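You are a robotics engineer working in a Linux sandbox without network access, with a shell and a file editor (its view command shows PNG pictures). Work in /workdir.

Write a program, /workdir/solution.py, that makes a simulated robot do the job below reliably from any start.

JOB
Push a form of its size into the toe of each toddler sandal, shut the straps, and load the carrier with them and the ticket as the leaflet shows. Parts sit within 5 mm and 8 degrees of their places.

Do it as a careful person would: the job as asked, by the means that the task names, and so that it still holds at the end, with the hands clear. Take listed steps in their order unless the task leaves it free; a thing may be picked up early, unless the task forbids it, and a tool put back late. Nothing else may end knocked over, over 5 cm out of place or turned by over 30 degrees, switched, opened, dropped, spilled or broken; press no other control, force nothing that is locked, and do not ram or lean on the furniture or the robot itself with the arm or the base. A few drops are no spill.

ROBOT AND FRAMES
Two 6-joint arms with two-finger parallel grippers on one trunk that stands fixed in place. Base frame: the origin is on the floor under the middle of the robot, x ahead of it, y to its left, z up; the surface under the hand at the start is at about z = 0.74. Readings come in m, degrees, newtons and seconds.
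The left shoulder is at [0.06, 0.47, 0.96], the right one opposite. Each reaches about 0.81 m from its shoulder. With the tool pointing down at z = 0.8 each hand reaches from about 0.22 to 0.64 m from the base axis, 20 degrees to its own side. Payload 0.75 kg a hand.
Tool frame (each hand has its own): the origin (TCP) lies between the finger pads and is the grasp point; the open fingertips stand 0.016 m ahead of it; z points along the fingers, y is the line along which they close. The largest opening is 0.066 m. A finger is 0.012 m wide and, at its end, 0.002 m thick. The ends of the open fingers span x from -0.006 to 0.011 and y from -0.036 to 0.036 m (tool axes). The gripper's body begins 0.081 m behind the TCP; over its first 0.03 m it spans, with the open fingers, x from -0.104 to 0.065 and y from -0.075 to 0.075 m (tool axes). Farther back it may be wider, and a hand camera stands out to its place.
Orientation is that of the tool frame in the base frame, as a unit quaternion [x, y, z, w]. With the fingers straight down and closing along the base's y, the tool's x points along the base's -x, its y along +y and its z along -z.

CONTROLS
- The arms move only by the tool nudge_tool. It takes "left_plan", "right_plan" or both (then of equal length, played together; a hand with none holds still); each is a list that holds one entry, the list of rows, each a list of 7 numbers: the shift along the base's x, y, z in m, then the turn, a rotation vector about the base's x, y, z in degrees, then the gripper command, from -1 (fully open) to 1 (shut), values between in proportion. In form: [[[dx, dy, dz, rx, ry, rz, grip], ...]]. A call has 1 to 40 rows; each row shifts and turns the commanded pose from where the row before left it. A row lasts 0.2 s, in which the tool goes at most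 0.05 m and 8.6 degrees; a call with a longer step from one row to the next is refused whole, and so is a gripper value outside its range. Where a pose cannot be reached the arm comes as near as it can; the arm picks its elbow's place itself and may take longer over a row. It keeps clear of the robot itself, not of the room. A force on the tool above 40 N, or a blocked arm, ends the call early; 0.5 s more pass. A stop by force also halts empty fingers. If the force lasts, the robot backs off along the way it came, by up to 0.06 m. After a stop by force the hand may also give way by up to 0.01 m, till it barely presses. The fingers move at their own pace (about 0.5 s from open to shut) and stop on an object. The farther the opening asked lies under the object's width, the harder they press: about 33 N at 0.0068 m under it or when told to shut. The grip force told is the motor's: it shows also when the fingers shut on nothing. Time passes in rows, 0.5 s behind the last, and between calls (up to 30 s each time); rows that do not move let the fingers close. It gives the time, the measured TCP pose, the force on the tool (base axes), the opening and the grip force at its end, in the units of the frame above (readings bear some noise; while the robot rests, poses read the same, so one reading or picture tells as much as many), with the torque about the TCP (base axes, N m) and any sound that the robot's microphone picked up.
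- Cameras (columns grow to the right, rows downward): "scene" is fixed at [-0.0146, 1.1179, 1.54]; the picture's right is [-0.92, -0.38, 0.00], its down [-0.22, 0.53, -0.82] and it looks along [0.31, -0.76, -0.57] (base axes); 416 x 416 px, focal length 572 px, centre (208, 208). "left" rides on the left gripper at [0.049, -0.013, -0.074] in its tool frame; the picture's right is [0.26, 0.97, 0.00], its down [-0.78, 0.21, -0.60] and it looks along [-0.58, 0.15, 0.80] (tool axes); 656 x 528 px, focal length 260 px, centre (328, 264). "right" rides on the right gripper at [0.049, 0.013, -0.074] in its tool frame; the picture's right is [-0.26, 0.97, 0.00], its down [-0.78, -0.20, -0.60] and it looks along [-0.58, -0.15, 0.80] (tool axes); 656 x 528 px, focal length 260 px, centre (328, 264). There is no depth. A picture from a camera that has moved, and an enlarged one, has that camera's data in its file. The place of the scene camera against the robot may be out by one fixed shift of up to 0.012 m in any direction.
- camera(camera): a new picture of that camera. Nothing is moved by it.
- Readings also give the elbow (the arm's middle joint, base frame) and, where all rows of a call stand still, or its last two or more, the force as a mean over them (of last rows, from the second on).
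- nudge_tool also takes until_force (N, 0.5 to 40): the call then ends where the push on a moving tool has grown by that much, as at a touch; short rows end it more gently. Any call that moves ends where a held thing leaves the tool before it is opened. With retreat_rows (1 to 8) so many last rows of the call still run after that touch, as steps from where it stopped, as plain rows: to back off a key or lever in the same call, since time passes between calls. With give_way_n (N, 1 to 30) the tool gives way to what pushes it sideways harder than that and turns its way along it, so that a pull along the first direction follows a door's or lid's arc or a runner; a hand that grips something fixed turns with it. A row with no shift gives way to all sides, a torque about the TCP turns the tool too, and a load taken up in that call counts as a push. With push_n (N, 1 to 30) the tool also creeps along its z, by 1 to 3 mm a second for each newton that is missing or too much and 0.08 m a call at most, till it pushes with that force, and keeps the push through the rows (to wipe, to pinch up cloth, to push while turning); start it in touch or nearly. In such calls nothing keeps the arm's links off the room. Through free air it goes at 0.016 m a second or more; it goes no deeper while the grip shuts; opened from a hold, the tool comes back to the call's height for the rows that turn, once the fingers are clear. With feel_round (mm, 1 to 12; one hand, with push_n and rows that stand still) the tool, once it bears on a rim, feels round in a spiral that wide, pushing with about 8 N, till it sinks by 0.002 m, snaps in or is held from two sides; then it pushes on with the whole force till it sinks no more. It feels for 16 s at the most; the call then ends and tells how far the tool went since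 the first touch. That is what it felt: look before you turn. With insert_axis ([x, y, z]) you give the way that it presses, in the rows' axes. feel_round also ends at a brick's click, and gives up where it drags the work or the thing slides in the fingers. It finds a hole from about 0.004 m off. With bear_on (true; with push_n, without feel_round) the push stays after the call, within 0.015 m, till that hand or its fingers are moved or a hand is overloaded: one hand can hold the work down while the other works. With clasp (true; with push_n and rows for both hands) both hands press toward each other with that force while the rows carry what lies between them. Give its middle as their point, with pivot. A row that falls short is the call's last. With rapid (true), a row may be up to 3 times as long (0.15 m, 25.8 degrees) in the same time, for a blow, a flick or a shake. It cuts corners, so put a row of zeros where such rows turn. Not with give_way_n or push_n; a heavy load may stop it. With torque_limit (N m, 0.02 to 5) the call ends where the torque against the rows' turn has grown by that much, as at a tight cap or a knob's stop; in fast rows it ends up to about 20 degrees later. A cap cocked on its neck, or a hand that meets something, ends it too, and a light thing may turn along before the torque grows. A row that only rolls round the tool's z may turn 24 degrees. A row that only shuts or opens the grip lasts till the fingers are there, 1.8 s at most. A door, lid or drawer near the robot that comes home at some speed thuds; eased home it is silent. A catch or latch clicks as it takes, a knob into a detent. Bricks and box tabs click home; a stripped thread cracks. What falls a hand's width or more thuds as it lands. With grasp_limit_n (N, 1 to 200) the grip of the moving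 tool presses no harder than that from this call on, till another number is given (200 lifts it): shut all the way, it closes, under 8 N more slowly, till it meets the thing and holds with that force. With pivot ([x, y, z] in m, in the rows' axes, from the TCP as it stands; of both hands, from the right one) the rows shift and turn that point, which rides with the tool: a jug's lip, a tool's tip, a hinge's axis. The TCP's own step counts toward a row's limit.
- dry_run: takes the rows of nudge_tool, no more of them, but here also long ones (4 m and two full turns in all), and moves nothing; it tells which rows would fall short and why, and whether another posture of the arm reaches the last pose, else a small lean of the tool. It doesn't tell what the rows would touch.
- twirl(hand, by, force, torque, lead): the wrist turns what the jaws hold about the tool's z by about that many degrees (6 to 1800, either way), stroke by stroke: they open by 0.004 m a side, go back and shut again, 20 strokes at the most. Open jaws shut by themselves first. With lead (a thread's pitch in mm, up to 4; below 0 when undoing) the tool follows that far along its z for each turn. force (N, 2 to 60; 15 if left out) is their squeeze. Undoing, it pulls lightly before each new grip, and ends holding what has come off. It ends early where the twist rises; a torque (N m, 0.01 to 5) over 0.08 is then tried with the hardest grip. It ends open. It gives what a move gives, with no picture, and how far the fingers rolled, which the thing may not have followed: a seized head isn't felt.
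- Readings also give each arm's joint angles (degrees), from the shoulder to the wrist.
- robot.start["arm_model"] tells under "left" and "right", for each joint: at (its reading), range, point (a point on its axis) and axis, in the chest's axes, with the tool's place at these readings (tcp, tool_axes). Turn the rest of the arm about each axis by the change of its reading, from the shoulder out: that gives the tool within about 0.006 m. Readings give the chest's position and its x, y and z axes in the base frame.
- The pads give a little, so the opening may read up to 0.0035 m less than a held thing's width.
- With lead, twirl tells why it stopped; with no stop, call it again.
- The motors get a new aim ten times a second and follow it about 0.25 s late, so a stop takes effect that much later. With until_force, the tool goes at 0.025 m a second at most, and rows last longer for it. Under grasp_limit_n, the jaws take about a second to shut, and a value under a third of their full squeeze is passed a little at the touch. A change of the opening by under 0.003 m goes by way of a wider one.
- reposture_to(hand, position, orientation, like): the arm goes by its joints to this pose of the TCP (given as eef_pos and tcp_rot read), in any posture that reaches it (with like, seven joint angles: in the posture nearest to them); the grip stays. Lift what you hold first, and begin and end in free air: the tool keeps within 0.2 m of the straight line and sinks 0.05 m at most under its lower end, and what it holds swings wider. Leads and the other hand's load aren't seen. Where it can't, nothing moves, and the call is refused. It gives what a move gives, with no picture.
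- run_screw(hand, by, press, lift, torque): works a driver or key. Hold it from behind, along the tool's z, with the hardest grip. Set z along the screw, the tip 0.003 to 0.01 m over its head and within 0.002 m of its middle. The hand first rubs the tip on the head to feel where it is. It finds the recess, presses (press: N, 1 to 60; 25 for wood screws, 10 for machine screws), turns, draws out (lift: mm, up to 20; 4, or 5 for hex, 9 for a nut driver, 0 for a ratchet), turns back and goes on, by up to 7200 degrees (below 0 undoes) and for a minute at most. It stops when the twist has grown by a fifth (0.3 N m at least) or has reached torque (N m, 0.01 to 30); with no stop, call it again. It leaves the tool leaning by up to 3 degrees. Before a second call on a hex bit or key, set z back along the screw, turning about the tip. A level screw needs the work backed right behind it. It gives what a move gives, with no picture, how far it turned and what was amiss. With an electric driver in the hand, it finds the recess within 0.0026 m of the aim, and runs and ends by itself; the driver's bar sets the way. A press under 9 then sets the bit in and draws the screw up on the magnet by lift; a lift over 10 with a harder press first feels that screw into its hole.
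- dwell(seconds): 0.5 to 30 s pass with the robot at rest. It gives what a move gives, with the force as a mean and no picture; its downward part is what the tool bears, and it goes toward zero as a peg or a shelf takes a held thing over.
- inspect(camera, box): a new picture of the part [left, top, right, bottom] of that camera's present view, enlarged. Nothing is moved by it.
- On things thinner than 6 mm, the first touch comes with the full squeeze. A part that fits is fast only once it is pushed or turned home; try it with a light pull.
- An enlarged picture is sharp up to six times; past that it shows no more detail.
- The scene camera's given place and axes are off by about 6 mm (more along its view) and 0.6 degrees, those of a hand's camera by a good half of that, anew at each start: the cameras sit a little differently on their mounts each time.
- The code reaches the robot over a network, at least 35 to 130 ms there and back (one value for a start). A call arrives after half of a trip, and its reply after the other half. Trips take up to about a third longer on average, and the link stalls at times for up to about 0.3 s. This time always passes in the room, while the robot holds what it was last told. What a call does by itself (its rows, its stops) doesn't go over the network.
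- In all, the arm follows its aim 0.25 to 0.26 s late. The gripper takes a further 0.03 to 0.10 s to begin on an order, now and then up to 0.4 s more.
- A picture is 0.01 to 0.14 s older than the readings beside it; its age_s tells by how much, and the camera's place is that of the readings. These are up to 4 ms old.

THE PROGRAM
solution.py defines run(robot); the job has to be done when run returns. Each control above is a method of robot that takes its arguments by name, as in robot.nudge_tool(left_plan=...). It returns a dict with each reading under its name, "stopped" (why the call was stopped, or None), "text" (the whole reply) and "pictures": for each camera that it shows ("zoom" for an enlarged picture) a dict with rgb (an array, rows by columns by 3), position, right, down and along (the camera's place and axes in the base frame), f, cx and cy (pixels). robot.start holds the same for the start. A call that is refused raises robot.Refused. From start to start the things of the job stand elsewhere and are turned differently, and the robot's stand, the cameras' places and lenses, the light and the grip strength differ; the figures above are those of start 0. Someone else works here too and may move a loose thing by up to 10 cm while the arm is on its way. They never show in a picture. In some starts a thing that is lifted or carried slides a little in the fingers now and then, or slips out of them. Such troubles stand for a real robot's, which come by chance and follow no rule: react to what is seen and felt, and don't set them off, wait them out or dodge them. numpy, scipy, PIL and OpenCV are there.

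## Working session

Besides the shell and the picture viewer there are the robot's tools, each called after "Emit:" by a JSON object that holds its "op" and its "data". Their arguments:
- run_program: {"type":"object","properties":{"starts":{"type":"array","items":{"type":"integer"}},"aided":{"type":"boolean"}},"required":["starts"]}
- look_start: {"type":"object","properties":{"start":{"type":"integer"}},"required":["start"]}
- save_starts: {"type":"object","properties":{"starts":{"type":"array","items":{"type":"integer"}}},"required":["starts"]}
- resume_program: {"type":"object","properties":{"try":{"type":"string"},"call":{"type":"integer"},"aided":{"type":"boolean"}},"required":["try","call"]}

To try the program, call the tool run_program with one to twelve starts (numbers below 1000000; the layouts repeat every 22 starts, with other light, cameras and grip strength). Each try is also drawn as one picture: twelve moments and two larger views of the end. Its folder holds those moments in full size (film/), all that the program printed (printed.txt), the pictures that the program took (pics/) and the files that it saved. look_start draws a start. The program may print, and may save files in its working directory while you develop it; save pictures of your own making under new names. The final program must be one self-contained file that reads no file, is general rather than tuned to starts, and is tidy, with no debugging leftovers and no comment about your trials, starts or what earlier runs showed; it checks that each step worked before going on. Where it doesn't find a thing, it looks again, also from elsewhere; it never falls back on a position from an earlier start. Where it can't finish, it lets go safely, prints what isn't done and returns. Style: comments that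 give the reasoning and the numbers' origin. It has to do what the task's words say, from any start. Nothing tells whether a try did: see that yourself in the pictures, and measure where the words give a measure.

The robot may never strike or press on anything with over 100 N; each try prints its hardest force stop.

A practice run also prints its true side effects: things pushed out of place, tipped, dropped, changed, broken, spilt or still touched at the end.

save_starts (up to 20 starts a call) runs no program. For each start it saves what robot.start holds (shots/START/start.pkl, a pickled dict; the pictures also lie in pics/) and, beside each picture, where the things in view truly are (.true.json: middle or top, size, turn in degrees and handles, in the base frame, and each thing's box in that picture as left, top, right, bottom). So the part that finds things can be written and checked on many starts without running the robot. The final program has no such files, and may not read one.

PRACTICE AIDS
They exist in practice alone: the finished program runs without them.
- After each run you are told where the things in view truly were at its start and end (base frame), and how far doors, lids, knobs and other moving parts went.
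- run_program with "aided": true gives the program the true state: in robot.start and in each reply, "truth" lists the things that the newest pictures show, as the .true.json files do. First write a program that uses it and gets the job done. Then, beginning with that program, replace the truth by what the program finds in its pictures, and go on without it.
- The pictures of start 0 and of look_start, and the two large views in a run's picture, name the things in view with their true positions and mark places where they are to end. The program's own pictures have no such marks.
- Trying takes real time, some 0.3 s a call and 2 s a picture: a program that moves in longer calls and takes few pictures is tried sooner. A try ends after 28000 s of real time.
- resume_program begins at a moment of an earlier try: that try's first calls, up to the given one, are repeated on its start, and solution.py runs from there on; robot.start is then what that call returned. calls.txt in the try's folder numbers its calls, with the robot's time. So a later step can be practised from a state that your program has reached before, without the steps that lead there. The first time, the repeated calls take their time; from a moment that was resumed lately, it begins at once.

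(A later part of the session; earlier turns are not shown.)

Emit:
{"op": "resume_program", "data": {"try": "036_start0", "call": 68, "aided": true}}

```text
start 0: the program ran to its end; ended at 471 s after 140 calls; force stops 0; side effects: none; picture: runs/042_start0/film.png
truly, at the start (base frame, m): sandal carrier middle [0.554, 0.085, 0.754], turned -90.0 degrees; pink left toddler sandal middle [0.39, -0.281, 0.77], turned -10.0 degrees; large toe form middle [0.307, 0.271, 0.757], turned 121.0 degrees; pink right toddler sandal middle [0.514, 0.456, 0.77], turned -176.0 degrees; large toe form middle [0.349, -0.017, 0.757], turned 155.0 degrees; yellow left toddler sandal middle [0.562, -0.236, 0.767], turned 8.0 degrees; small toe form middle [0.358, 0.087, 0.756], turned 38.0 degrees; yellow right toddler sandal middle [0.353, 0.456, 0.767], turned 149.0 degrees; small toe form middle [0.346, -0.131, 0.756], turned 69.0 degrees; lot ticket middle [0.741, -0.185, 0.785], turned -58.0 degrees; pink left toddler sandal strap middle [0.455, -0.278, 0.797], turned to 95.1 degrees (shut 0.0, open 125.0); yellow right toddler sandal strap middle [0.394, 0.415, 0.79], turned to 95.1 degrees (shut 0.0, open 125.0); yellow left toddler sandal strap middle [0.616, -0.214, 0.791], turned to 95.0 degrees (shut 0.0, open 125.0); pink right toddler sandal strap middle [0.578, 0.446, 0.796], turned to 95.1 degrees (shut 0.0, open 125.0)
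truly, at the end (base frame, m): sandal carrier middle [0.554, 0.085, 0.754], turned -90.0 degrees; pink left toddler sandal middle [0.39, -0.281, 0.77], turned -10.0 degrees; large toe form middle [0.317, 0.285, 0.757], turned -4.0 degrees; pink right toddler sandal middle [0.514, 0.456, 0.77], turned -176.0 degrees; large toe form middle [0.349, -0.017, 0.757], turned 155.0 degrees; yellow left toddler sandal middle [0.562, -0.236, 0.767], turned 8.0 degrees; small toe form middle [0.358, 0.087, 0.756], turned 38.0 degrees; yellow right toddler sandal middle [0.353, 0.456, 0.767], turned 149.0 degrees; small toe form middle [0.346, -0.131, 0.756], turned 69.0 degrees; lot ticket middle [0.741, -0.185, 0.785], turned -58.0 degrees; yellow right toddler sandal strap middle [0.394, 0.415, 0.79], turned to 95.1 degrees (shut 0.0, open 125.0); pink right toddler sandal strap middle [0.578, 0.446, 0.796], turned to 95.1 degrees (shut 0.0, open 125.0); pink left toddler sandal strap middle [0.455, -0.278, 0.797], turned to 95.1 degrees (shut 0.0, open 125.0)
truly, parts that move: pink left toddler sandal strap turns from 0 (shut) to 125 (open) degrees: 95.1 at the start, 95.1 to 95.1 on the way, 95.1 at the end; yellow right toddler sandal strap turns from 0 (shut) to 125 (open) degrees: 95.1 at the start, 95.1 to 95.1 on the way, 95.1 at the end; yellow left toddler sandal strap turns from 0 (shut) to 125 (open) degrees: 95 at the start, 95 to 95 on the way, 95 at the end; pink right toddler sandal strap turns from 0 (shut) to 125 (open) degrees: 95.1 at the start, 95.1 to 95.1 on the way, 95.1 at the end
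8 -6 20 -59:50.3 LOST at 31 stopped in row 4 (left hand): the held thing 0.0399
8 -6 20 30:49.4 LOST at 30 along its way 0.0494
8 -6 20 27:49.7 LOST at 27 along its way 0.0497
8 -6 20 23:50.0 LOST at 23 along its way 0.05
8 -13 20 23:47.0 LOST at 23 along its way 0.047
8 -13 20 19:48.7 LOST at 34 along its way 0.0487
8 -10 0 34:50.2
8 -10 0 34:50.0 LOST at -4 stopped in row 4 (left hand): the held thing 0.0403
```

```bash
cd /workdir; ls; wc -l src/*.py dev/*.py; cat mk.sh tr.sh; cat src/p1_geometry.py src/p2_arm.py
```

```text
__pycache__
chk.py
dev
mk.sh
mont.py
pics
runs
shots
solution.py
src
start0
tab.py
tmp
tr.sh
   137 src/p1_geometry.py
   242 src/p2_arm.py
   188 src/p3_view.py
   100 src/p4_shapes.py
   152 src/p5_fit.py
   374 src/p6_things.py
   355 src/p7_plan.py
   196 src/p8_cell.py
   364 src/p9_job.py
    22 dev/acc.py
    61 dev/ba.py
    72 dev/base0.py
    29 dev/carve.py
    20 dev/d1.py
    13 dev/d2.py
   123 dev/devlib.py
   141 dev/devlib_old.py
     1 dev/e0.py
    30 dev/e1.py
    24 dev/e10.py
    10 dev/e11.py
    24 dev/e12.py
    21 dev/e13.py
    17 dev/e14.py
    39 dev/e15.py
    15 dev/e16.py
    11 dev/e17.py
    32 dev/e18.py
    20 dev/e19.py
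    17 dev/e2.py
    27 dev/e20.py
    26 dev/e21.py
    13 dev/e3.py
    27 dev/e4.py
    33 dev/e5.py
    38 dev/e6.py
    21 dev/e7.py
    25 dev/e8.py
    58 dev/e9.py
     4 dev/ed.py
    39 dev/errm.py
    77 dev/fitshape.py
    68 dev/fitshape2.py
    20 dev/fitshape3.py
    32 dev/fitshape4.py
    60 dev/fitshape5.py
    20 dev/fitshape6.py
    30 dev/fr.py
    20 dev/fr2.py
    26 dev/fr3.py
    25 dev/fr4.py
    24 dev/fr5.py
    14 dev/fr6.py
    20 dev/ih.py
    54 dev/ins.py
    35 dev/kf1.py
     9 dev/kf2.py
     5 dev/kf3.py
     5 dev/kf4.py
     9 dev/lab.py
    25 dev/lay.py
    13 dev/lay2.py
    10 dev/lay3.py
     9 dev/lg.py
  2231 dev/lib.py
    39 dev/off.py
    52 dev/pl1.py
    17 dev/pl2.py
    11 dev/pl3.py
     9 dev/plot.py
    21 dev/recal.py
    24 dev/sh.py
     6 dev/t1.py
    14 dev/t2.py
    18 dev/t3.py
    12 dev/t4.py
    12 dev/top.py
    43 dev/vw.py
  6280 total
#!/bin/bash
cd /workdir; cat src/p*.py dev/devlib.py dev/$1.py > solution.py; cat src/p*.py dev/devlib.py > dev/lib.py; python3 -m py_compile solution.py
#!/bin/bash
# tr.sh RUN [from-call] [to-call]
awk -v n=${2:-0} -v m=${3:-99999} -F/ '$1+0>=n && $1+0<=m' /workdir/runs/$1/trace.txt | sed -n '/^ *[0-9]*\/ *-\?[0-9]* /p' | grep -vE "grip 0.00|push_carrier None|survey$|recover$|lag (open_up|park|survey|sight_form|examine|pick<fetch|let_go|move<pick|calibrate|first)|track_carrier<(examine|survey) carrier d .-?0\.. -?0|is_seated.*True" | cut -c1-150 | sed -e 's/ | / /g; s/-0\.0\b/0/g; s/\b0\.0\b/0/g; s/ p0 r0//; s/ p-\?0\.0 r-\?0\.0//; s/  */ /g; s/CHECKPOINT [0-9]*/##/' | uniq
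import collections
import contextlib
import copy
import functools
import itertools

import cv2
import numpy as np
from scipy.interpolate import CubicSpline
from scipy.optimize import least_squares, linear_sum_assignment
from scipy.spatial import ConvexHull
from scipy.spatial.transform import Rotation

DEG = np.pi / 180
MM = 0.001
TABLE = 0.74


class Failed(Exception):
    """A step did not work out; the message says which."""


# ---------------------------------------------------------------- geometry

def rot(axis, angle):
    """Rotation about the x (0), y (1) or z (2) axis."""
    c, s = np.cos(angle), np.sin(angle)
    i, j = (axis + 1) % 3, (axis + 2) % 3
    R = np.eye(3)
    R[i, i], R[i, j], R[j, i], R[j, j] = c, -s, s, c
    return R


def exp_rot(vector):
    return cv2.Rodrigues(np.asarray(vector, float))[0]


def log_rot(R):
    return Rotation.from_matrix(R).as_rotvec()


def frame(position=(0, 0, 0), R=np.eye(3)):
    T = np.eye(4)
    T[:3, :3], T[:3, 3] = R, position
    return T


def small_motion(x):
    """Pose from a shift and a rotation vector."""
    return frame(x[:3], exp_rot(x[3:6]))


def flat(x, y, yaw, z=TABLE):
    """Pose of a thing that stands level."""
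    return frame((x, y, z), rot(2, yaw))


HALF_TURN = frame(R=rot(2, np.pi))


def inv(T):
    return frame(-T[:3, 3] @ T[:3, :3], T[:3, :3].T)


def apply(T, points):
    return np.asarray(points) @ T[:3, :3].T + T[:3, 3]


def shifted(T, shift):
    """The pose moved along the base's axes."""
    return frame(shift) @ T


def raised(T, height):
    return shifted(T, (0, 0, height))


def backed(T, distance):
    """The tool's pose drawn back along its fingers."""
    return T @ frame((0, 0, -distance))


def mm(*values):
    return np.array(values, float) * MM


def yaw_of(T):
    return np.arctan2(T[1, 0], T[0, 0])


def tilt_of(T):
    return np.arccos(np.clip(T[2, 2], -1, 1))


def wrap(angle):
    return (angle + np.pi) % (2 * np.pi) - np.pi


def gap(A, B):
    """Distance and angle between two poses."""
    cosine = (np.sum(A[:3, :3] * B[:3, :3]) - 1) / 2
    return np.linalg.norm(A[:3, 3] - B[:3, 3]), np.arccos(np.clip(cosine, -1, 1))


def difference(A, B):
    """Shift and rotation vector from B to A, in the base's axes."""
    return np.r_[A[:3, 3] - B[:3, 3], log_rot(A[:3, :3] @ B[:3, :3].T)]


def between(A, B, share):
    turn = log_rot(B[:3, :3] @ A[:3, :3].T)
    return frame(A[:3, 3] + share * (B[:3, 3] - A[:3, 3]), exp_rot(share * turn) @ A[:3, :3])


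def unit(v):
    return v / np.maximum(np.linalg.norm(v, axis=-1, keepdims=True), 1e-12)


def pointing(heading, lean=0.0, side=0.0):
    """Tool orientation: fingers down, closing across `heading`, which is the way the hand's camera faces.

    The fingertips are then swung by `lean` toward the heading and by `side` to the left of it.
    """
    return rot(2, heading) @ rot(0, side) @ rot(1, np.pi - lean)


def resample(points, step, closed=True):
    """Evenly spaced points along a polyline."""
    line = np.vstack([points, points[:1]]) if closed else np.asarray(points)
    length = np.r_[0, np.cumsum(np.linalg.norm(np.diff(line, axis=0), axis=1))]
    at = np.linspace(0, length[-1], max(int(length[-1] / step), 2) + 1)
    at = at[:-1] if closed else at
    return np.stack([np.interp(at, length, column) for column in line.T], axis=1)


def at_height(points, z):
    return np.c_[points[:, :2], np.broadcast_to(z, len(points))]


# ---------------------------------------------------------------- the arms

# Link sizes, worked out from robot.start["arm_model"]; the upper arm is cranked.
UPPER_ARM, CRANK, FOREARM, HAND = 0.30585, 11.23 * DEG, 0.3, 0.1997
JOINTS = [0, 1, 3, 4, 5, 6]         # the third of the seven readings is a dummy
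# Working range of the joints: some degrees inside their stops, and away from the straight
# elbow and the straight wrist, where small steps of the tool need large ones of the joints.
JOINT_LOW = np.array([-120, -60, 22, -150, 10, -168]) * DEG
JOINT_HIGH = np.array([120, 68, 145, 150, 120, 168]) * DEG
# Expected size of the errors that calibration solves for, in the order of Arm.errors:
# joint zeros, camera shift and turn on its mount, shift and tilt of the arm's foot.
ERROR_SIZES = np.r_[np.array([1.5, 1.5, 1.5, 4, 2, 2]) * DEG, [4 * MM] * 3, [0.4 * DEG] * 3,
                    [5 * MM] * 3, [0.4 * DEG] * 2]
# The joints are soft: they sag under the arm's weight (per N m) and stick inside a band
# (at no load, and per N m). Measured by stepping each joint to and fro in free air.
SAG = np.array([0, 0.17, 0.095, 0.65, 0.35, 0]) * DEG
STICK = np.array([0.2, 0.6, 0.57, 0.1, 0.22, 0.28]) * DEG
STICK_PER_LOAD = np.array([0, 0.085, 0, 0, 0, 0]) * DEG
SCATTER = np.repeat([0.8 * MM, 0.2 * DEG], 3)       # of the tool's pose, when all that is made up for
ROW_SHIFT, ROW_TURN = 0.049, 8.4 * DEG      # just inside what one row may do
FULL_OPENING = 0.066


class Arm:
    """One arm: calibrated kinematics, and moves that make up for sag and friction.

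    Poses are true tool poses in the table's frame; joint angles are as the motors read them.
    """

    def __init__(self, robot, name):
        self.robot, self.name, self.reply = robot, name, robot.start
        self.side = 1 if name == "left" else -1
        model = robot.start["arm_model"][name]
        self.shoulder = np.add(robot.start["chest position"], model["point"][1])
        self.errors = np.zeros(len(ERROR_SIZES))
        self.joints = np.array(model["at"])[JOINTS] * DEG
        self.mount = inv(self.ideal_pose(self.joints)) @ stated_camera_pose(robot.start["pictures"][name])
        self.wanted = self.joints.copy()
        self.command = self.ideal_pose(self.joints - SAG * self.weight_torques(self.joints))
        self.slack = np.zeros(6)            # the side of its friction band that each joint is on, -1 to 1
        self.stick = STICK.copy()
        # Covariance of the errors of the two things that are learnt on the way: command and stick.
        self.doubt = np.diag(np.r_[5 * SCATTER, [0.1 * DEG] * 6] ** 2)
        self.grip = -1.0
        self.clicks = 0                     # heard during this arm's moves
        self.whites = []                    # the table's colour in this hand's pictures

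    # -- kinematics

    def links(self, q):
        """Elbow, wrist and the orientations of shoulder, forearm, wrist and tool."""
        s = -self.side
        turret = rot(2, s * q[0])
        elbow = self.shoulder + UPPER_ARM * turret @ rot(1, q[1] + CRANK)[:, 2]
        forearm = turret @ rot(1, q[1] + q[2]) @ rot(2, s * q[3])
        tool = forearm @ rot(1, q[4]) @ rot(2, s * q[5])
        return elbow, elbow + FOREARM * forearm[:, 2], turret, forearm, tool

    def ideal_pose(self, q):
        _, wrist, _, _, tool = self.links(q)
        return frame(wrist + HAND * tool[:, 2], tool)

    def ideal_joints(self, T):
        """Inverse of ideal_pose with the elbow up, for a pose or an array of them; NaN when out of reach."""
        s = -self.side
        x, y, z = np.moveaxis(T[..., :3, 3] - HAND * T[..., :3, 2] - self.shoulder, -1, 0)
        cosine = (x * x + y * y + z * z - UPPER_ARM ** 2 - FOREARM ** 2) / (2 * UPPER_ARM * FOREARM)
        bend, azimuth = np.arccos(np.where(np.abs(cosine) <= 1, cosine, np.nan)), np.arctan2(y, x)
        upper = np.arctan2(np.hypot(x, y), z) - np.arctan2(FOREARM * np.sin(bend), UPPER_ARM + FOREARM * cosine)
        ca, sa, cp, sp = np.cos(azimuth), np.sin(azimuth), np.cos(upper + bend), np.sin(upper + bend)
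        forearm = np.array([[ca * cp, sa * cp, -sp], [-sa, ca, 0 * ca], [ca * sp, sa * sp, cp]])
        M = np.einsum("ij...,...jk->ik...", forearm, T[..., :3, :3])
        return np.stack([s * azimuth, upper - CRANK, bend + CRANK, s * np.arctan2(M[1, 2], M[0, 2]),
                         np.arccos(np.clip(M[2, 2], -1, 1)), s * np.arctan2(M[2, 1], -M[2, 0])], axis=-1)

    def foot(self, errors):
        tilt = exp_rot([errors[15], errors[16], 0])
        return frame(self.shoulder + errors[12:15] - tilt @ self.shoulder, tilt)

    def tool_pose(self, q, errors=None):
        errors = self.errors if errors is None else errors
        return self.foot(errors) @ self.ideal_pose(q + errors[:6])

    def camera_mount(self, errors=None):
        errors = self.errors if errors is None else errors
        return frame(self.mount[:3, 3] + errors[6:9], exp_rot(errors[9:12]) @ self.mount[:3, :3])

    def camera_pose(self, q, errors=None):
        return self.tool_pose(q, errors) @ self.camera_mount(errors)

    def solve(self, poses):
        """Joint readings that put the tool at the poses."""
        return self.ideal_joints(inv(self.foot(self.errors)) @ poses) - self.errors[:6]

    def margin(self, poses):
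        """How far the joints are inside their working range at the poses; negative outside it."""
        q = self.solve(poses)
        return np.nan_to_num(np.minimum(q - JOINT_LOW, JOINT_HIGH - q).min(axis=-1), nan=-1.0)

    def weight_torques(self, q):
        """Gravity's torque on each joint, from rough link masses (the scale is absorbed in SAG)."""
        elbow, wrist, turret, forearm, tool = self.links(q)
        hand = (0.9, wrist + tool @ (-0.01, 0, 0.09))
        lower = (0.75, elbow + 0.6 * (wrist - elbow))
        upper = (0.8, self.shoulder + 0.7 * (elbow - self.shoulder))

        def about(axis, point, *loads):
            lever = sum(mass * (centre - point) for mass, centre in loads)
            return 9.81 * (axis[1] * lever[0] - axis[0] * lever[1])

        return np.array([0, about(turret[:, 1], self.shoulder, upper, lower, hand),
                         about(turret[:, 1], elbow, lower, hand), about(-self.side * forearm[:, 2], wrist, hand),
                         about(forearm[:, 1], wrist, hand), 0])

    # -- readings

    @property
    def pose(self):
        return self.tool_pose(self.joints)

    @property
    def goal(self):
        """Where the last move was meant to end."""
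        return self.tool_pose(self.wanted)

    @property
    def opening(self):
        return self.reply[self.name + "_opening"]

    def take_reading(self, reply):
        self.reply = reply
        self.clicks += any("heard" in line and "click" in line for line in reply["text"].splitlines())
        coarse = np.array(reply[self.name + "_joint angles"])[JOINTS] * DEG
        # The position is told more finely than the joint angles, so the angles are worked back from it.
        q = self.ideal_joints(frame(reply[self.name + "_eef_pos"], self.ideal_pose(coarse)[:3, :3]))
        self.joints = q if np.abs(q - coarse).max() < 1 * DEG else coarse

    # -- moves

    def send(self, commands, **options):
        """Play commanded poses, one a row, split where a row would be too long."""
        rows, last = [], self.command
        for T in commands:
            shift, turn = T[:3, 3] - last[:3, 3], log_rot(T[:3, :3] @ last[:3, :3].T)
            parts = int(max(np.linalg.norm(shift) / ROW_SHIFT, np.linalg.norm(turn) / ROW_TURN)) + 1
            rows += [[*(shift / parts).tolist(), *(turn / parts / DEG).tolist(), self.grip]] * parts
            last = T
        self.command = last
        for first in range(0, len(rows), 40):
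            reply = self.robot.nudge_tool(**{self.name + "_plan": [rows[first:first + 40]]}, **options)
            self.take_reading(reply)
            if reply["stopped"]:
                self.rebase()
                raise Failed(f"the {self.name} arm was stopped: {reply['stopped']}")

    def rebase(self):
        """After a stop the robot holds about the pose that it reads; the next free move tells how nearly."""
        self.command = self.ideal_pose(self.joints)
        self.wanted, self.slack = self.joints.copy(), np.zeros(6)
        self.doubt[:6, :6] += np.diag((15 * SCATTER) ** 2)

    def lead(self, q):
        """The joint command that brings the joints to q: ahead by the sag and by the friction band."""
        load = self.weight_torques(q)
        return q - SAG * load + self.slack * (self.stick + STICK_PER_LOAD * np.abs(load))

    def follow(self, path, free=True, band=1.0):
        """Run through joint angles, one set a row. In free air the lag that is left over is learnt."""
        commands, last = [], self.joints
        for q in path:
            self.slack = np.clip(self.slack + (q - last) / (0.04 * DEG), -band, band)
            commands.append(self.ideal_pose(self.lead(q)))
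            last = q
        self.wanted = last
        self.send(commands + commands[-1:])
        if free:
            self.learn()

    def learn(self):
        """One step of a Kalman filter on the tool's miss, which errors of command and stick add up to."""
        wanted = self.ideal_pose(self.wanted)
        per_joint = [difference(self.ideal_pose(self.wanted + 1e-4 * step), wanted) / 1e-4 for step in np.eye(6)]
        slopes = np.c_[np.eye(6), -np.transpose(per_joint) * self.slack]
        self.doubt[:6, :6] += np.diag((0.5 * SCATTER) ** 2)
        spread = slopes @ self.doubt @ slopes.T + np.diag(SCATTER ** 2)
        miss = difference(self.ideal_pose(self.joints), wanted)
        # A miss of over three standard deviations is likelier a touch, so it counts the less the larger it is.
        spread *= max(miss @ np.linalg.solve(spread, miss) / 9, 1)
        gain = self.doubt @ slopes.T @ np.linalg.inv(spread)
        x = gain @ miss
        self.command = frame(self.command[:3, 3] + x[:3], exp_rot(x[3:6]) @ self.command[:3, :3])
        self.stick += x[6:]
        self.doubt -= gain @ slopes @ self.doubt

    def settle(self, tolerance):
        """Close in on the goal until the tool is within the tolerance; its height counts half."""
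        misses = []
        for _ in range(7):
            miss = difference(self.pose, self.goal)
            if np.linalg.norm(miss * (1, 1, 0.5, 0.05, 0.05, 0.1)) < tolerance:
                break
            # In free air a miss stays under 8 mm and does not last. Any other is a touch: pushing on would lean on something.
            misses.append(miss[:3])
            if np.linalg.norm(miss[:3]) > 0.012 or len(misses) > 2 and min(misses[-3:] @ unit(miss[:3])) > 0.0045:
                raise Failed(f"something is in the way of the {self.name} hand")
            self.follow([self.wanted], band=0.75)       # a joint that is led across its whole band overshoots

    def straight_path(self, last, poses, step):
        rows = []
        for T in poses:
            distance, angle = gap(last, T)
            count = int(max(distance / step, angle / min(8 * step, 7 * DEG))) + 1
            rows += [between(last, T, (k + 1) / count) for k in range(count)]
            last = T
        if self.margin(rows).min() < -2 * DEG:
            raise Failed(f"the {self.name} arm cannot reach along its way")
        return list(self.solve(rows))

    def move(self, *poses, step=0.02, tolerance=None, free=True):
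        """Straight lines through the poses, `step` metres a row."""
        self.follow(self.straight_path(self.goal, poses, step), free)
        if tolerance:
            self.settle(tolerance)

    def joint_path(self, start, end, step=0.035):
        """Joint angles blended from start to end, easing in and out."""
        swing = np.abs(end - start)
        count = int(max(swing @ (0.6, 0.6, 0.4, 0.15, 0.2, 0) / step, np.linalg.norm(swing[2:]) / (6.5 * DEG))) + 3
        speeds = np.minimum(np.minimum(np.arange(count), np.arange(count)[::-1]) + 1, 3)
        return [start + share * (end - start) for share in np.cumsum(speeds) / speeds.sum()]

    def swing(self, T):
        """By the joints to T; only for poses high above the table."""
        if self.margin(T) < 0:
            raise Failed(f"the {self.name} arm cannot reach its lookout")
        self.follow(self.joint_path(self.wanted, self.solve(T)))

    def set_opening(self, opening, **options):
        self.grip = float(np.clip(1 - 2 * opening / FULL_OPENING, -1, 1))
        self.send([self.command] * 3, **options)
```

```bash
cd /workdir; cat src/p9_job.py
```

```text
# ---------------------------------------------------------------- the job

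SEEN = 0.75         # a score of refine() for a thing that is about where it is expected
IN_POCKET = np.r_[0.01, 0.01, 2 * MM, 0.04, 0.02, 0.1]          # how a sandal may lie, perhaps on the pocket's rim
IN_SLOT = np.r_[1 * MM, 1 * MM, 1 * MM, 0.02, 0.06, 0.03]
MOST_TRIES = 6


def from_behind(pose, turn, slope):
    """The direction of a look from behind a thing, turned and sloping down by these angles (degrees)."""
    return pose[:3, :3] @ rot(2, turn * DEG) @ rot(1, slope * DEG)[:, 0]


class Job(Cell):
    """The steps of the leaflet. Each raises Failed if it finds that it has not worked."""

    def __init__(self, robot):
        super().__init__(robot)
        self.source = None      # where the held thing was taken from
        self.pushed = np.zeros(3)       # how far the carrier has been pushed, in its own frame

    # -- taking and putting down

    def sight(self, thing, views, freedom=ON_TABLE):
        """Refine a thing's pose from close views; it may have been moved by a centimetre or two."""
        turned = [thing.at(thing.pose @ frame(R=rot(2, turn * DEG))) for turn in range(-15, 16, 5)]
        score, seen = max((refine(views, guess, freedom, hiding=self.in_front(thing))
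                           for guess in (thing, search(views, turned, 0.02)[0][1])), key=lambda entry: entry[0])
        if score < SEEN:
            raise Failed(f"the {thing.name} is not where it was")
        thing.pose = seen.pose

    def check_grip(self, arm):
        low, high = self.held.held_opening
        if not low < arm.opening < high:
            raise Failed(f"the {self.held.name} is not between the fingers")

    def pick(self, arm, thing, hold):
        self.open_up(arm)
        self.travel(arm, approach(thing.pose @ hold)[-1])
        self.sight(thing, [self.look(arm)])
        way = approach(thing.pose @ hold)
        arm.set_opening(thing.approach_opening, grasp_limit_n=thing.grip_force)
        try:
            arm.move(way[2], way[1], step=0.012, tolerance=0.0018)
            arm.move(way[0], step=0.005, tolerance=0.0013)
            arm.set_opening(0)
            self.held, self.hold, self.source = thing, inv(thing.pose) @ arm.pose, thing.pose
            self.check_grip(arm)
            arm.move(way[1], raised(way[0], 0.03), step=0.007)
            self.check_grip(arm)
        except Failed:
            self.let_go(arm, thing.approach_opening, way[1:])
            raise

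    def let_go(self, arm, opening, way):
        self.held = None
        arm.set_opening(opening, grasp_limit_n=200)
        arm.move(*way, step=0.008)

    def put_down(self, arm, pose, look=True):
        thing = self.held
        self.travel(arm, raised(pose @ self.hold, 0.03))
        if look:
            self.sight_held(arm)
        way = approach(pose @ self.hold)
        arm.move(way[1], step=0.008, tolerance=0.001)
        arm.move(raised(way[0], -0.0015), step=0.004, free=False)
        thing.pose = pose
        self.let_go(arm, thing.approach_opening, way[1:])

    def fetch(self, thing, goals):
        """Take up the thing by a hold that suits its use, by way of a stop if need be. Returns the arm."""
        for _ in range(3):
            cost, arm, hold, stop = self.transfer(thing, goals)
            if cost == np.inf:
                break
            self.pick(arm, thing, hold)
            if stop is None:
                return arm
            self.put_down(arm, stop)
        raise Failed(f"no hand can bring the {thing.name} to its place")

    def sight_held(self, arm, hiding=()):
        """See how the held thing lies between the fingers. Returns the view."""
        self.check_grip(arm)
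        view = self.look(arm)
        self.held.pose = view.tool @ inv(self.hold)
        pose, share, _ = fit_outline([view], self.held, (9, 6, 4, 2), self.held.play, view.tool, hiding)
        if share < 0.25:
            raise Failed(f"the {self.held.name} has turned in the fingers")
        self.held.pose, self.hold = pose, inv(pose) @ view.tool
        return view

    # -- the carrier

    def nearest_arm(self, pose):
        return min(self.arms, key=lambda arm: np.linalg.norm(arm.shoulder - pose[:3, 3]) - 0.12 * (arm is self.active))

    def check_carrier(self, arm):
        self.track_carrier(self.look_round(arm, self.carrier.pose[:3, 3], [(0.3, 0, -1)]))

    def push_carrier(self, shift):
        if shift is None:
            return
        _, arm, way = self.carrier_stroke(shift)
        if arm is None:
            raise Failed("no hand can push the carrier")
        self.open_up(arm)
        self.travel(arm, way[0])
        arm.move(*way[1:-1], step=0.012, tolerance=0.0015)
        along, push = unit(way[-1][:3, 3] - way[-2][:3, 3]), self.carrier.pose[:3, :3] @ shift
        edge = beads(apply(self.carrier.pose, ring(*PLATE_HALF, PLATE_TOP)), 0, MM)
        touch = first_touch(hand(FULL_OPENING), way[-1], along, np.vstack([edge, self.obstacles()]))
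        end = shifted(touch, push)
        try:
            arm.move(touch, end, step=0.005, free=False)
            lag = (end[:3, 3] - arm.pose[:3, 3]) @ unit(push)       # the soft arm trails by about 1 mm for each newton
            arm.move(shifted(end, np.clip(lag, 0, 0.012) * unit(push)), step=0.005, free=False)
        finally:
            self.move_carrier(shifted(self.carrier.pose, push))
            self.pushed += shift
            arm.move(shifted(arm.pose, -0.012 * along), step=0.008)
        self.check_carrier(arm)

    def restore_carrier(self):
        """Push the carrier back to about where it stood, as far as a hand can."""
        options = [-self.pushed * share * (slant, 1, 0) for share in (1, 0.8, 0.6) for slant in (1, 0)]
        self.push_carrier(next((shift for shift in options if self.carrier_stroke(shift)[0] < 4), None))
        self.pushed[:] = 0

    # -- sandals

    def examine(self, sandal):
        """Look at a sandal on the carrier from two sides; it is part of the load while it sits in its pocket."""
        views = self.look_round(self.nearest_arm(sandal.pose), apply(sandal.pose, sandal.middle),
                                [from_behind(sandal.pose, turn, 58) for turn in (-50, 50)])
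        self.track_carrier(views)
        if sandal in self.load:
            self.load.remove(sandal)
        self.sight(sandal, views, IN_POCKET)
        angle = sandal.strap_angle(views)
        sandal.latched &= angle < 20 * DEG
        sandal.strap = 0 if sandal.latched else STRAP_OPEN if abs(angle - STRAP_OPEN) < 10 * DEG else angle
        if self.is_seated(sandal):
            sandal.pose = flat(*sandal.pose[:2, 3], yaw_of(sandal.pose), self.carrier.place_of(sandal)[2, 3])
            self.load.append(sandal)

    def is_seated(self, sandal):
        """A pocket has 3 mm of play and is 5 mm deep, so a sandal that is level and low and near enough is in it."""
        off = inv(self.carrier.place_of(sandal)) @ sandal.pose
        ends = box((-70, 70), (-25, 25), [0]) * sandal.scale * MM
        errors = apply(off, ends) - ends
        return np.abs(errors[:, :2]).max() < 4.5 * MM and errors[:, 2].max() < 3 * MM

    def seat(self, sandal):
        if sandal.pose is None:
            raise Failed(f"the {sandal.name} is not to be seen")
        if self.seating_cost(sandal) > 3:
            self.push_carrier(self.best_shift(lambda: self.seating_cost(sandal) + min(self.stuffing_cost(sandal), 15), 6))
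        arm = self.fetch(sandal, self.accesses(sandal, self.carrier.place_of(sandal)))
        self.put_down(arm, self.carrier.place_of(sandal))
        self.examine(sandal)

    # -- forms

    def insert_form(self, sandal):
        self.push_carrier(self.best_shift(lambda: self.stuffing_cost(sandal), 6.5))
        forms = [form for form in self.forms if form.size == sandal.size and form not in self.load and form.pose is not None]
        if not forms:
            raise Failed(f"no form {sandal.size} is to be seen")
        goals = self.insertions(forms[0], sandal)
        form = min(forms, key=lambda form: self.transfer(form, goals)[0])
        arm = self.fetch(form, goals)
        self.sight_held(arm)
        for again in True, False:
            _, way = self.insertion(arm, form, sandal, self.hold, 30)
            if way is None:
                raise Failed(f"the {form.name} lies badly in the fingers")
            if again:
                self.travel(arm, raised(way[-1], 0.02))
                self.sight(sandal, [self.sight_held(arm)], np.r_[1.5 * MM, 1.5 * MM, 1e-5, 1e-5, 1e-5, 0.01])
        arm.move(way[-1], step=0.008, tolerance=0.0008)
        try:
            arm.move(*way[-2:5:-1], step=0.004, tolerance=0.0012)
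            arm.move(*way[5::-1], step=0.004, free=False)
            self.check_grip(arm)
        except Failed:
            arm.move(*way[len(way) // 2:], step=0.006)
            raise
        self.let_go(arm, arm.opening + 0.007, way[1::2] + way[-1:])
        released = inv(sandal.pose) @ way[0] @ inv(self.hold)
        form.pose, sandal.form = sandal.pose @ frame((released[0, 3], 0, FOOTBED * sandal.scale * MM)), form
        self.load.append(form)

    def sight_form(self, sandal):
        """Find where the form lies in the sandal, and whether it is home."""
        views = self.look_round(self.nearest_arm(sandal.pose), apply(sandal.pose, sandal.middle),
                                [from_behind(sandal.pose, turn, 72) for turn in (-50, 50)], 0.1)
        self.sight(sandal, views, np.r_[0.01, 0.01, 1e-5, 1e-5, 1e-5, 0.05])
        hiding = sandal.placed[1:]
        guesses = [sandal.form.at(sandal.pose @ frame(mm(x, 0, FOOTBED) * sandal.scale, rot(2, turn * DEG)))
                   for x in range(-20, 41, 10) for turn in range(-20, 21, 10)]
        score, form = max((refine(views, guess, hiding=hiding) for _, guess in search(views, guesses, 0.006, hiding)[:5]),
                          key=lambda entry: entry[0])
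        if score < 0.45:
            self.load.remove(sandal.form)
            sandal.form = None
            raise Failed(f"the {form.name} is not to be seen in the {sandal.name}")
        sandal.form.pose = form.pose
        sandal.stuffed = (inv(sandal.form_home) @ form.pose)[0, 3] > -1.5 * MM

    def push_form(self, sandal):
        form, opening, ahead = sandal.form, CRADLE_OPENING * sandal.scale, sandal.pose[:3, 0]
        self.sight_form(sandal)
        for beyond in 0.004, 0.006:     # the sandal first gives way in its pocket
            if sandal.stuffed:
                return
            _, arm, way = self.form_stroke(sandal, form)
            if arm is None:
                raise Failed(f"no hand can push the {form.name}")
            end = shifted(first_touch(hand(opening), way[-1], ahead, form.at(sandal.form_home).beads), beyond * ahead)
            self.open_up(arm)
            arm.set_opening(ENTRY_OPENING)
            self.travel(arm, way[0])
            arm.move(way[1], step=0.006, tolerance=0.0013)
            arm.move(*way[2:7], step=0.003, free=False)
            arm.set_opening(opening)        # opened against the form, the fingers would flick it
            arm.move(*way[7:-1], end, step=0.004, free=False)
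            arm.move(shifted(end, -0.012 * ahead), raised(shifted(end, -0.016 * ahead), 0.035), step=0.008)
            self.sight_form(sandal)

    # -- straps

    def shut_strap(self, sandal):
        _, arm, way = self.strap_stroke(sandal)
        if arm is None:
            raise Failed(f"no hand can reach the strap of the {sandal.name}")
        self.open_up(arm)
        arm.set_opening(0)
        self.travel(arm, way[0])
        arm.move(way[1], step=0.008, tolerance=0.0015)
        shut = sandal.at(sandal.pose)
        shut.strap = 0
        touch = first_touch(hand(0), way[-1], (0, 0, -1), shut.beads[len(sandal.body_beads):])
        clicks = arm.clicks
        try:
            arm.move(*way[2:], touch, step=0.006, free=False)
            for press in 0.002, 0.004, 0.006, 0.008:
                if arm.clicks == clicks:
                    arm.move(raised(touch, -press), step=0.002, free=False)
        finally:
            arm.move(raised(touch, 0.03), step=0.008)
        sandal.strap, sandal.latched = 0, arm.clicks > clicks
        self.examine(sandal)

    # -- the ticket

    def sight_ticket(self, slot):
        """Look from two sides at the ticket as it stands in a slot."""
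        self.ticket.pose = slot
        return self.look_round(self.nearest_arm(slot), apply(slot, self.ticket.middle),
                               [from_behind(np.eye(4), turn, 50) for turn in (-35, 35)], 0.08)

    def corner_first(self, arm, slot):
        """The way into a slot, which is only 2 mm longer than the ticket is wide.

        The ticket goes in tilted, one corner first; that corner is brought against the slot's end, and the
        card is stood up on it. The numbers are the corner's sideways offset and height (mm), and the tilt.
        """
        stations = [(-3, 22, 10), (-3, 11, 10), (1.2, 11, 10), (1.5, 11, 0), (0.7, 6, 0), (0, 1, 0)]
        ways = [slot @ np.array([frame(mm(0, side * (27 + out), z), rot(0, -side * tilt * DEG)) @ frame(mm(0, -side * 27, 0))
                                 for out, z, tilt in stations]) @ self.hold for side in (1, -1)]
        return max(ways, key=lambda way: arm.margin(way).min())

    def slot_in(self, arm, block):
        """Put the held ticket into the slot of the holder or the stand, and let go."""
        for _ in range(4):
            way = self.corner_first(arm, block.pose)
            if gap(arm.goal, way[0])[0] > 0.02:
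                self.travel(arm, raised(way[0], 0.008))
            arm.move(raised(way[0], 0.002), step=0.005, tolerance=0.0015)
            view = self.sight_held(arm)
            pose, share, length = fit_outline([view], block, (8, 4, 2), np.r_[2 * MM, 4 * MM, 1e-5, 1e-5, 1e-5, 0.01],
                                              hiding=self.ticket.placed)
            if share * length > 0.015:
                block.pose = pose
            way = self.corner_first(arm, block.pose)
            arm.move(way[0], step=0.004, tolerance=0.001)
            arm.move(*way[1:-1], step=0.002, free=False)
            self.sight_held(arm, block.placed)
            x, _, z = (inv(block.pose) @ self.ticket.pose)[:3, 3]
            if abs(x) < 0.005 and z < SLOT_DEPTH - 0.005:
                arm.move(raised(way[-1], 0.006 - z), step=0.002, free=False)
                self.ticket.pose = block.pose
                return self.let_go(arm, FULL_OPENING, approach(way[-1])[2:])
            arm.move(raised(way[-1], SLOT_DEPTH + 0.008), step=0.004)
        raise Failed("the ticket does not go into the slot")

    def load_ticket(self):
        ticket = self.ticket
        if ticket.pose is None:
            raise Failed("the ticket is not to be seen")
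        views = self.sight_ticket(ticket.pose)
        self.sight(self.stand, views)
        ticket.pose = raised(self.stand.pose, Ticket.rest)
        self.sight(ticket, views, IN_SLOT)
        self.push_carrier(self.best_shift(lambda: self.ticket_plan()[0], 4))
        cost, arm, hold, slot = self.ticket_plan()
        if cost == np.inf:
            raise Failed("no hand can bring the ticket to its holder")
        self.pick(arm, ticket, hold)
        self.sight_held(arm)
        holder = Holder().at(self.carrier.pose @ slot)
        self.slot_in(arm, holder)
        self.sight(ticket, self.sight_ticket(holder.pose), IN_SLOT * 3)
        distance, angle = gap(ticket.pose, holder.pose)
        if distance > 4 * MM or angle > 7 * DEG:
            raise Failed("the ticket does not stand in its holder")
        self.load.append(ticket)

    # -- the whole

    def recover(self):
        """After a step has failed: put back what the hand holds, and look where everything is now."""
        arm = self.active
        if self.held:
            try:
                self.check_grip(arm)
                if self.held is self.ticket:
                    self.slot_in(arm, Holder().at(self.source))
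                else:
                    self.put_down(arm, self.source, look=False)
            except Failed:
                self.held = None
        self.survey()

    def due(self):
        """The next step for each sandal and for the ticket, in the leaflet's order: (what for, step, *things)."""
        for sandal in self.sandals:
            if sandal not in self.load:
                yield f"seat the {sandal.name}", self.seat, sandal
            elif not sandal.form:
                yield f"put a form into the {sandal.name}", self.insert_form, sandal
            elif not sandal.stuffed:
                yield f"push the form home in the {sandal.name}", self.push_form, sandal
            elif not sandal.latched:
                yield f"shut the strap of the {sandal.name}", self.shut_strap, sandal
        if self.ticket not in self.load:
            yield "put the ticket into its holder", self.load_ticket
        if abs(self.pushed[1]) > 0.02:
            yield "push the carrier back", self.restore_carrier

    def work(self, tries=collections.Counter()):
        while entry := next((entry for entry in self.due() if tries[entry[0]] < MOST_TRIES), None):
            aim, step, *things = entry
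            tries[aim] += 1
            try:
                step(*things)
            except Failed as failure:
                print(f"Trying to {aim}: {failure}.")
                self.recover()
```

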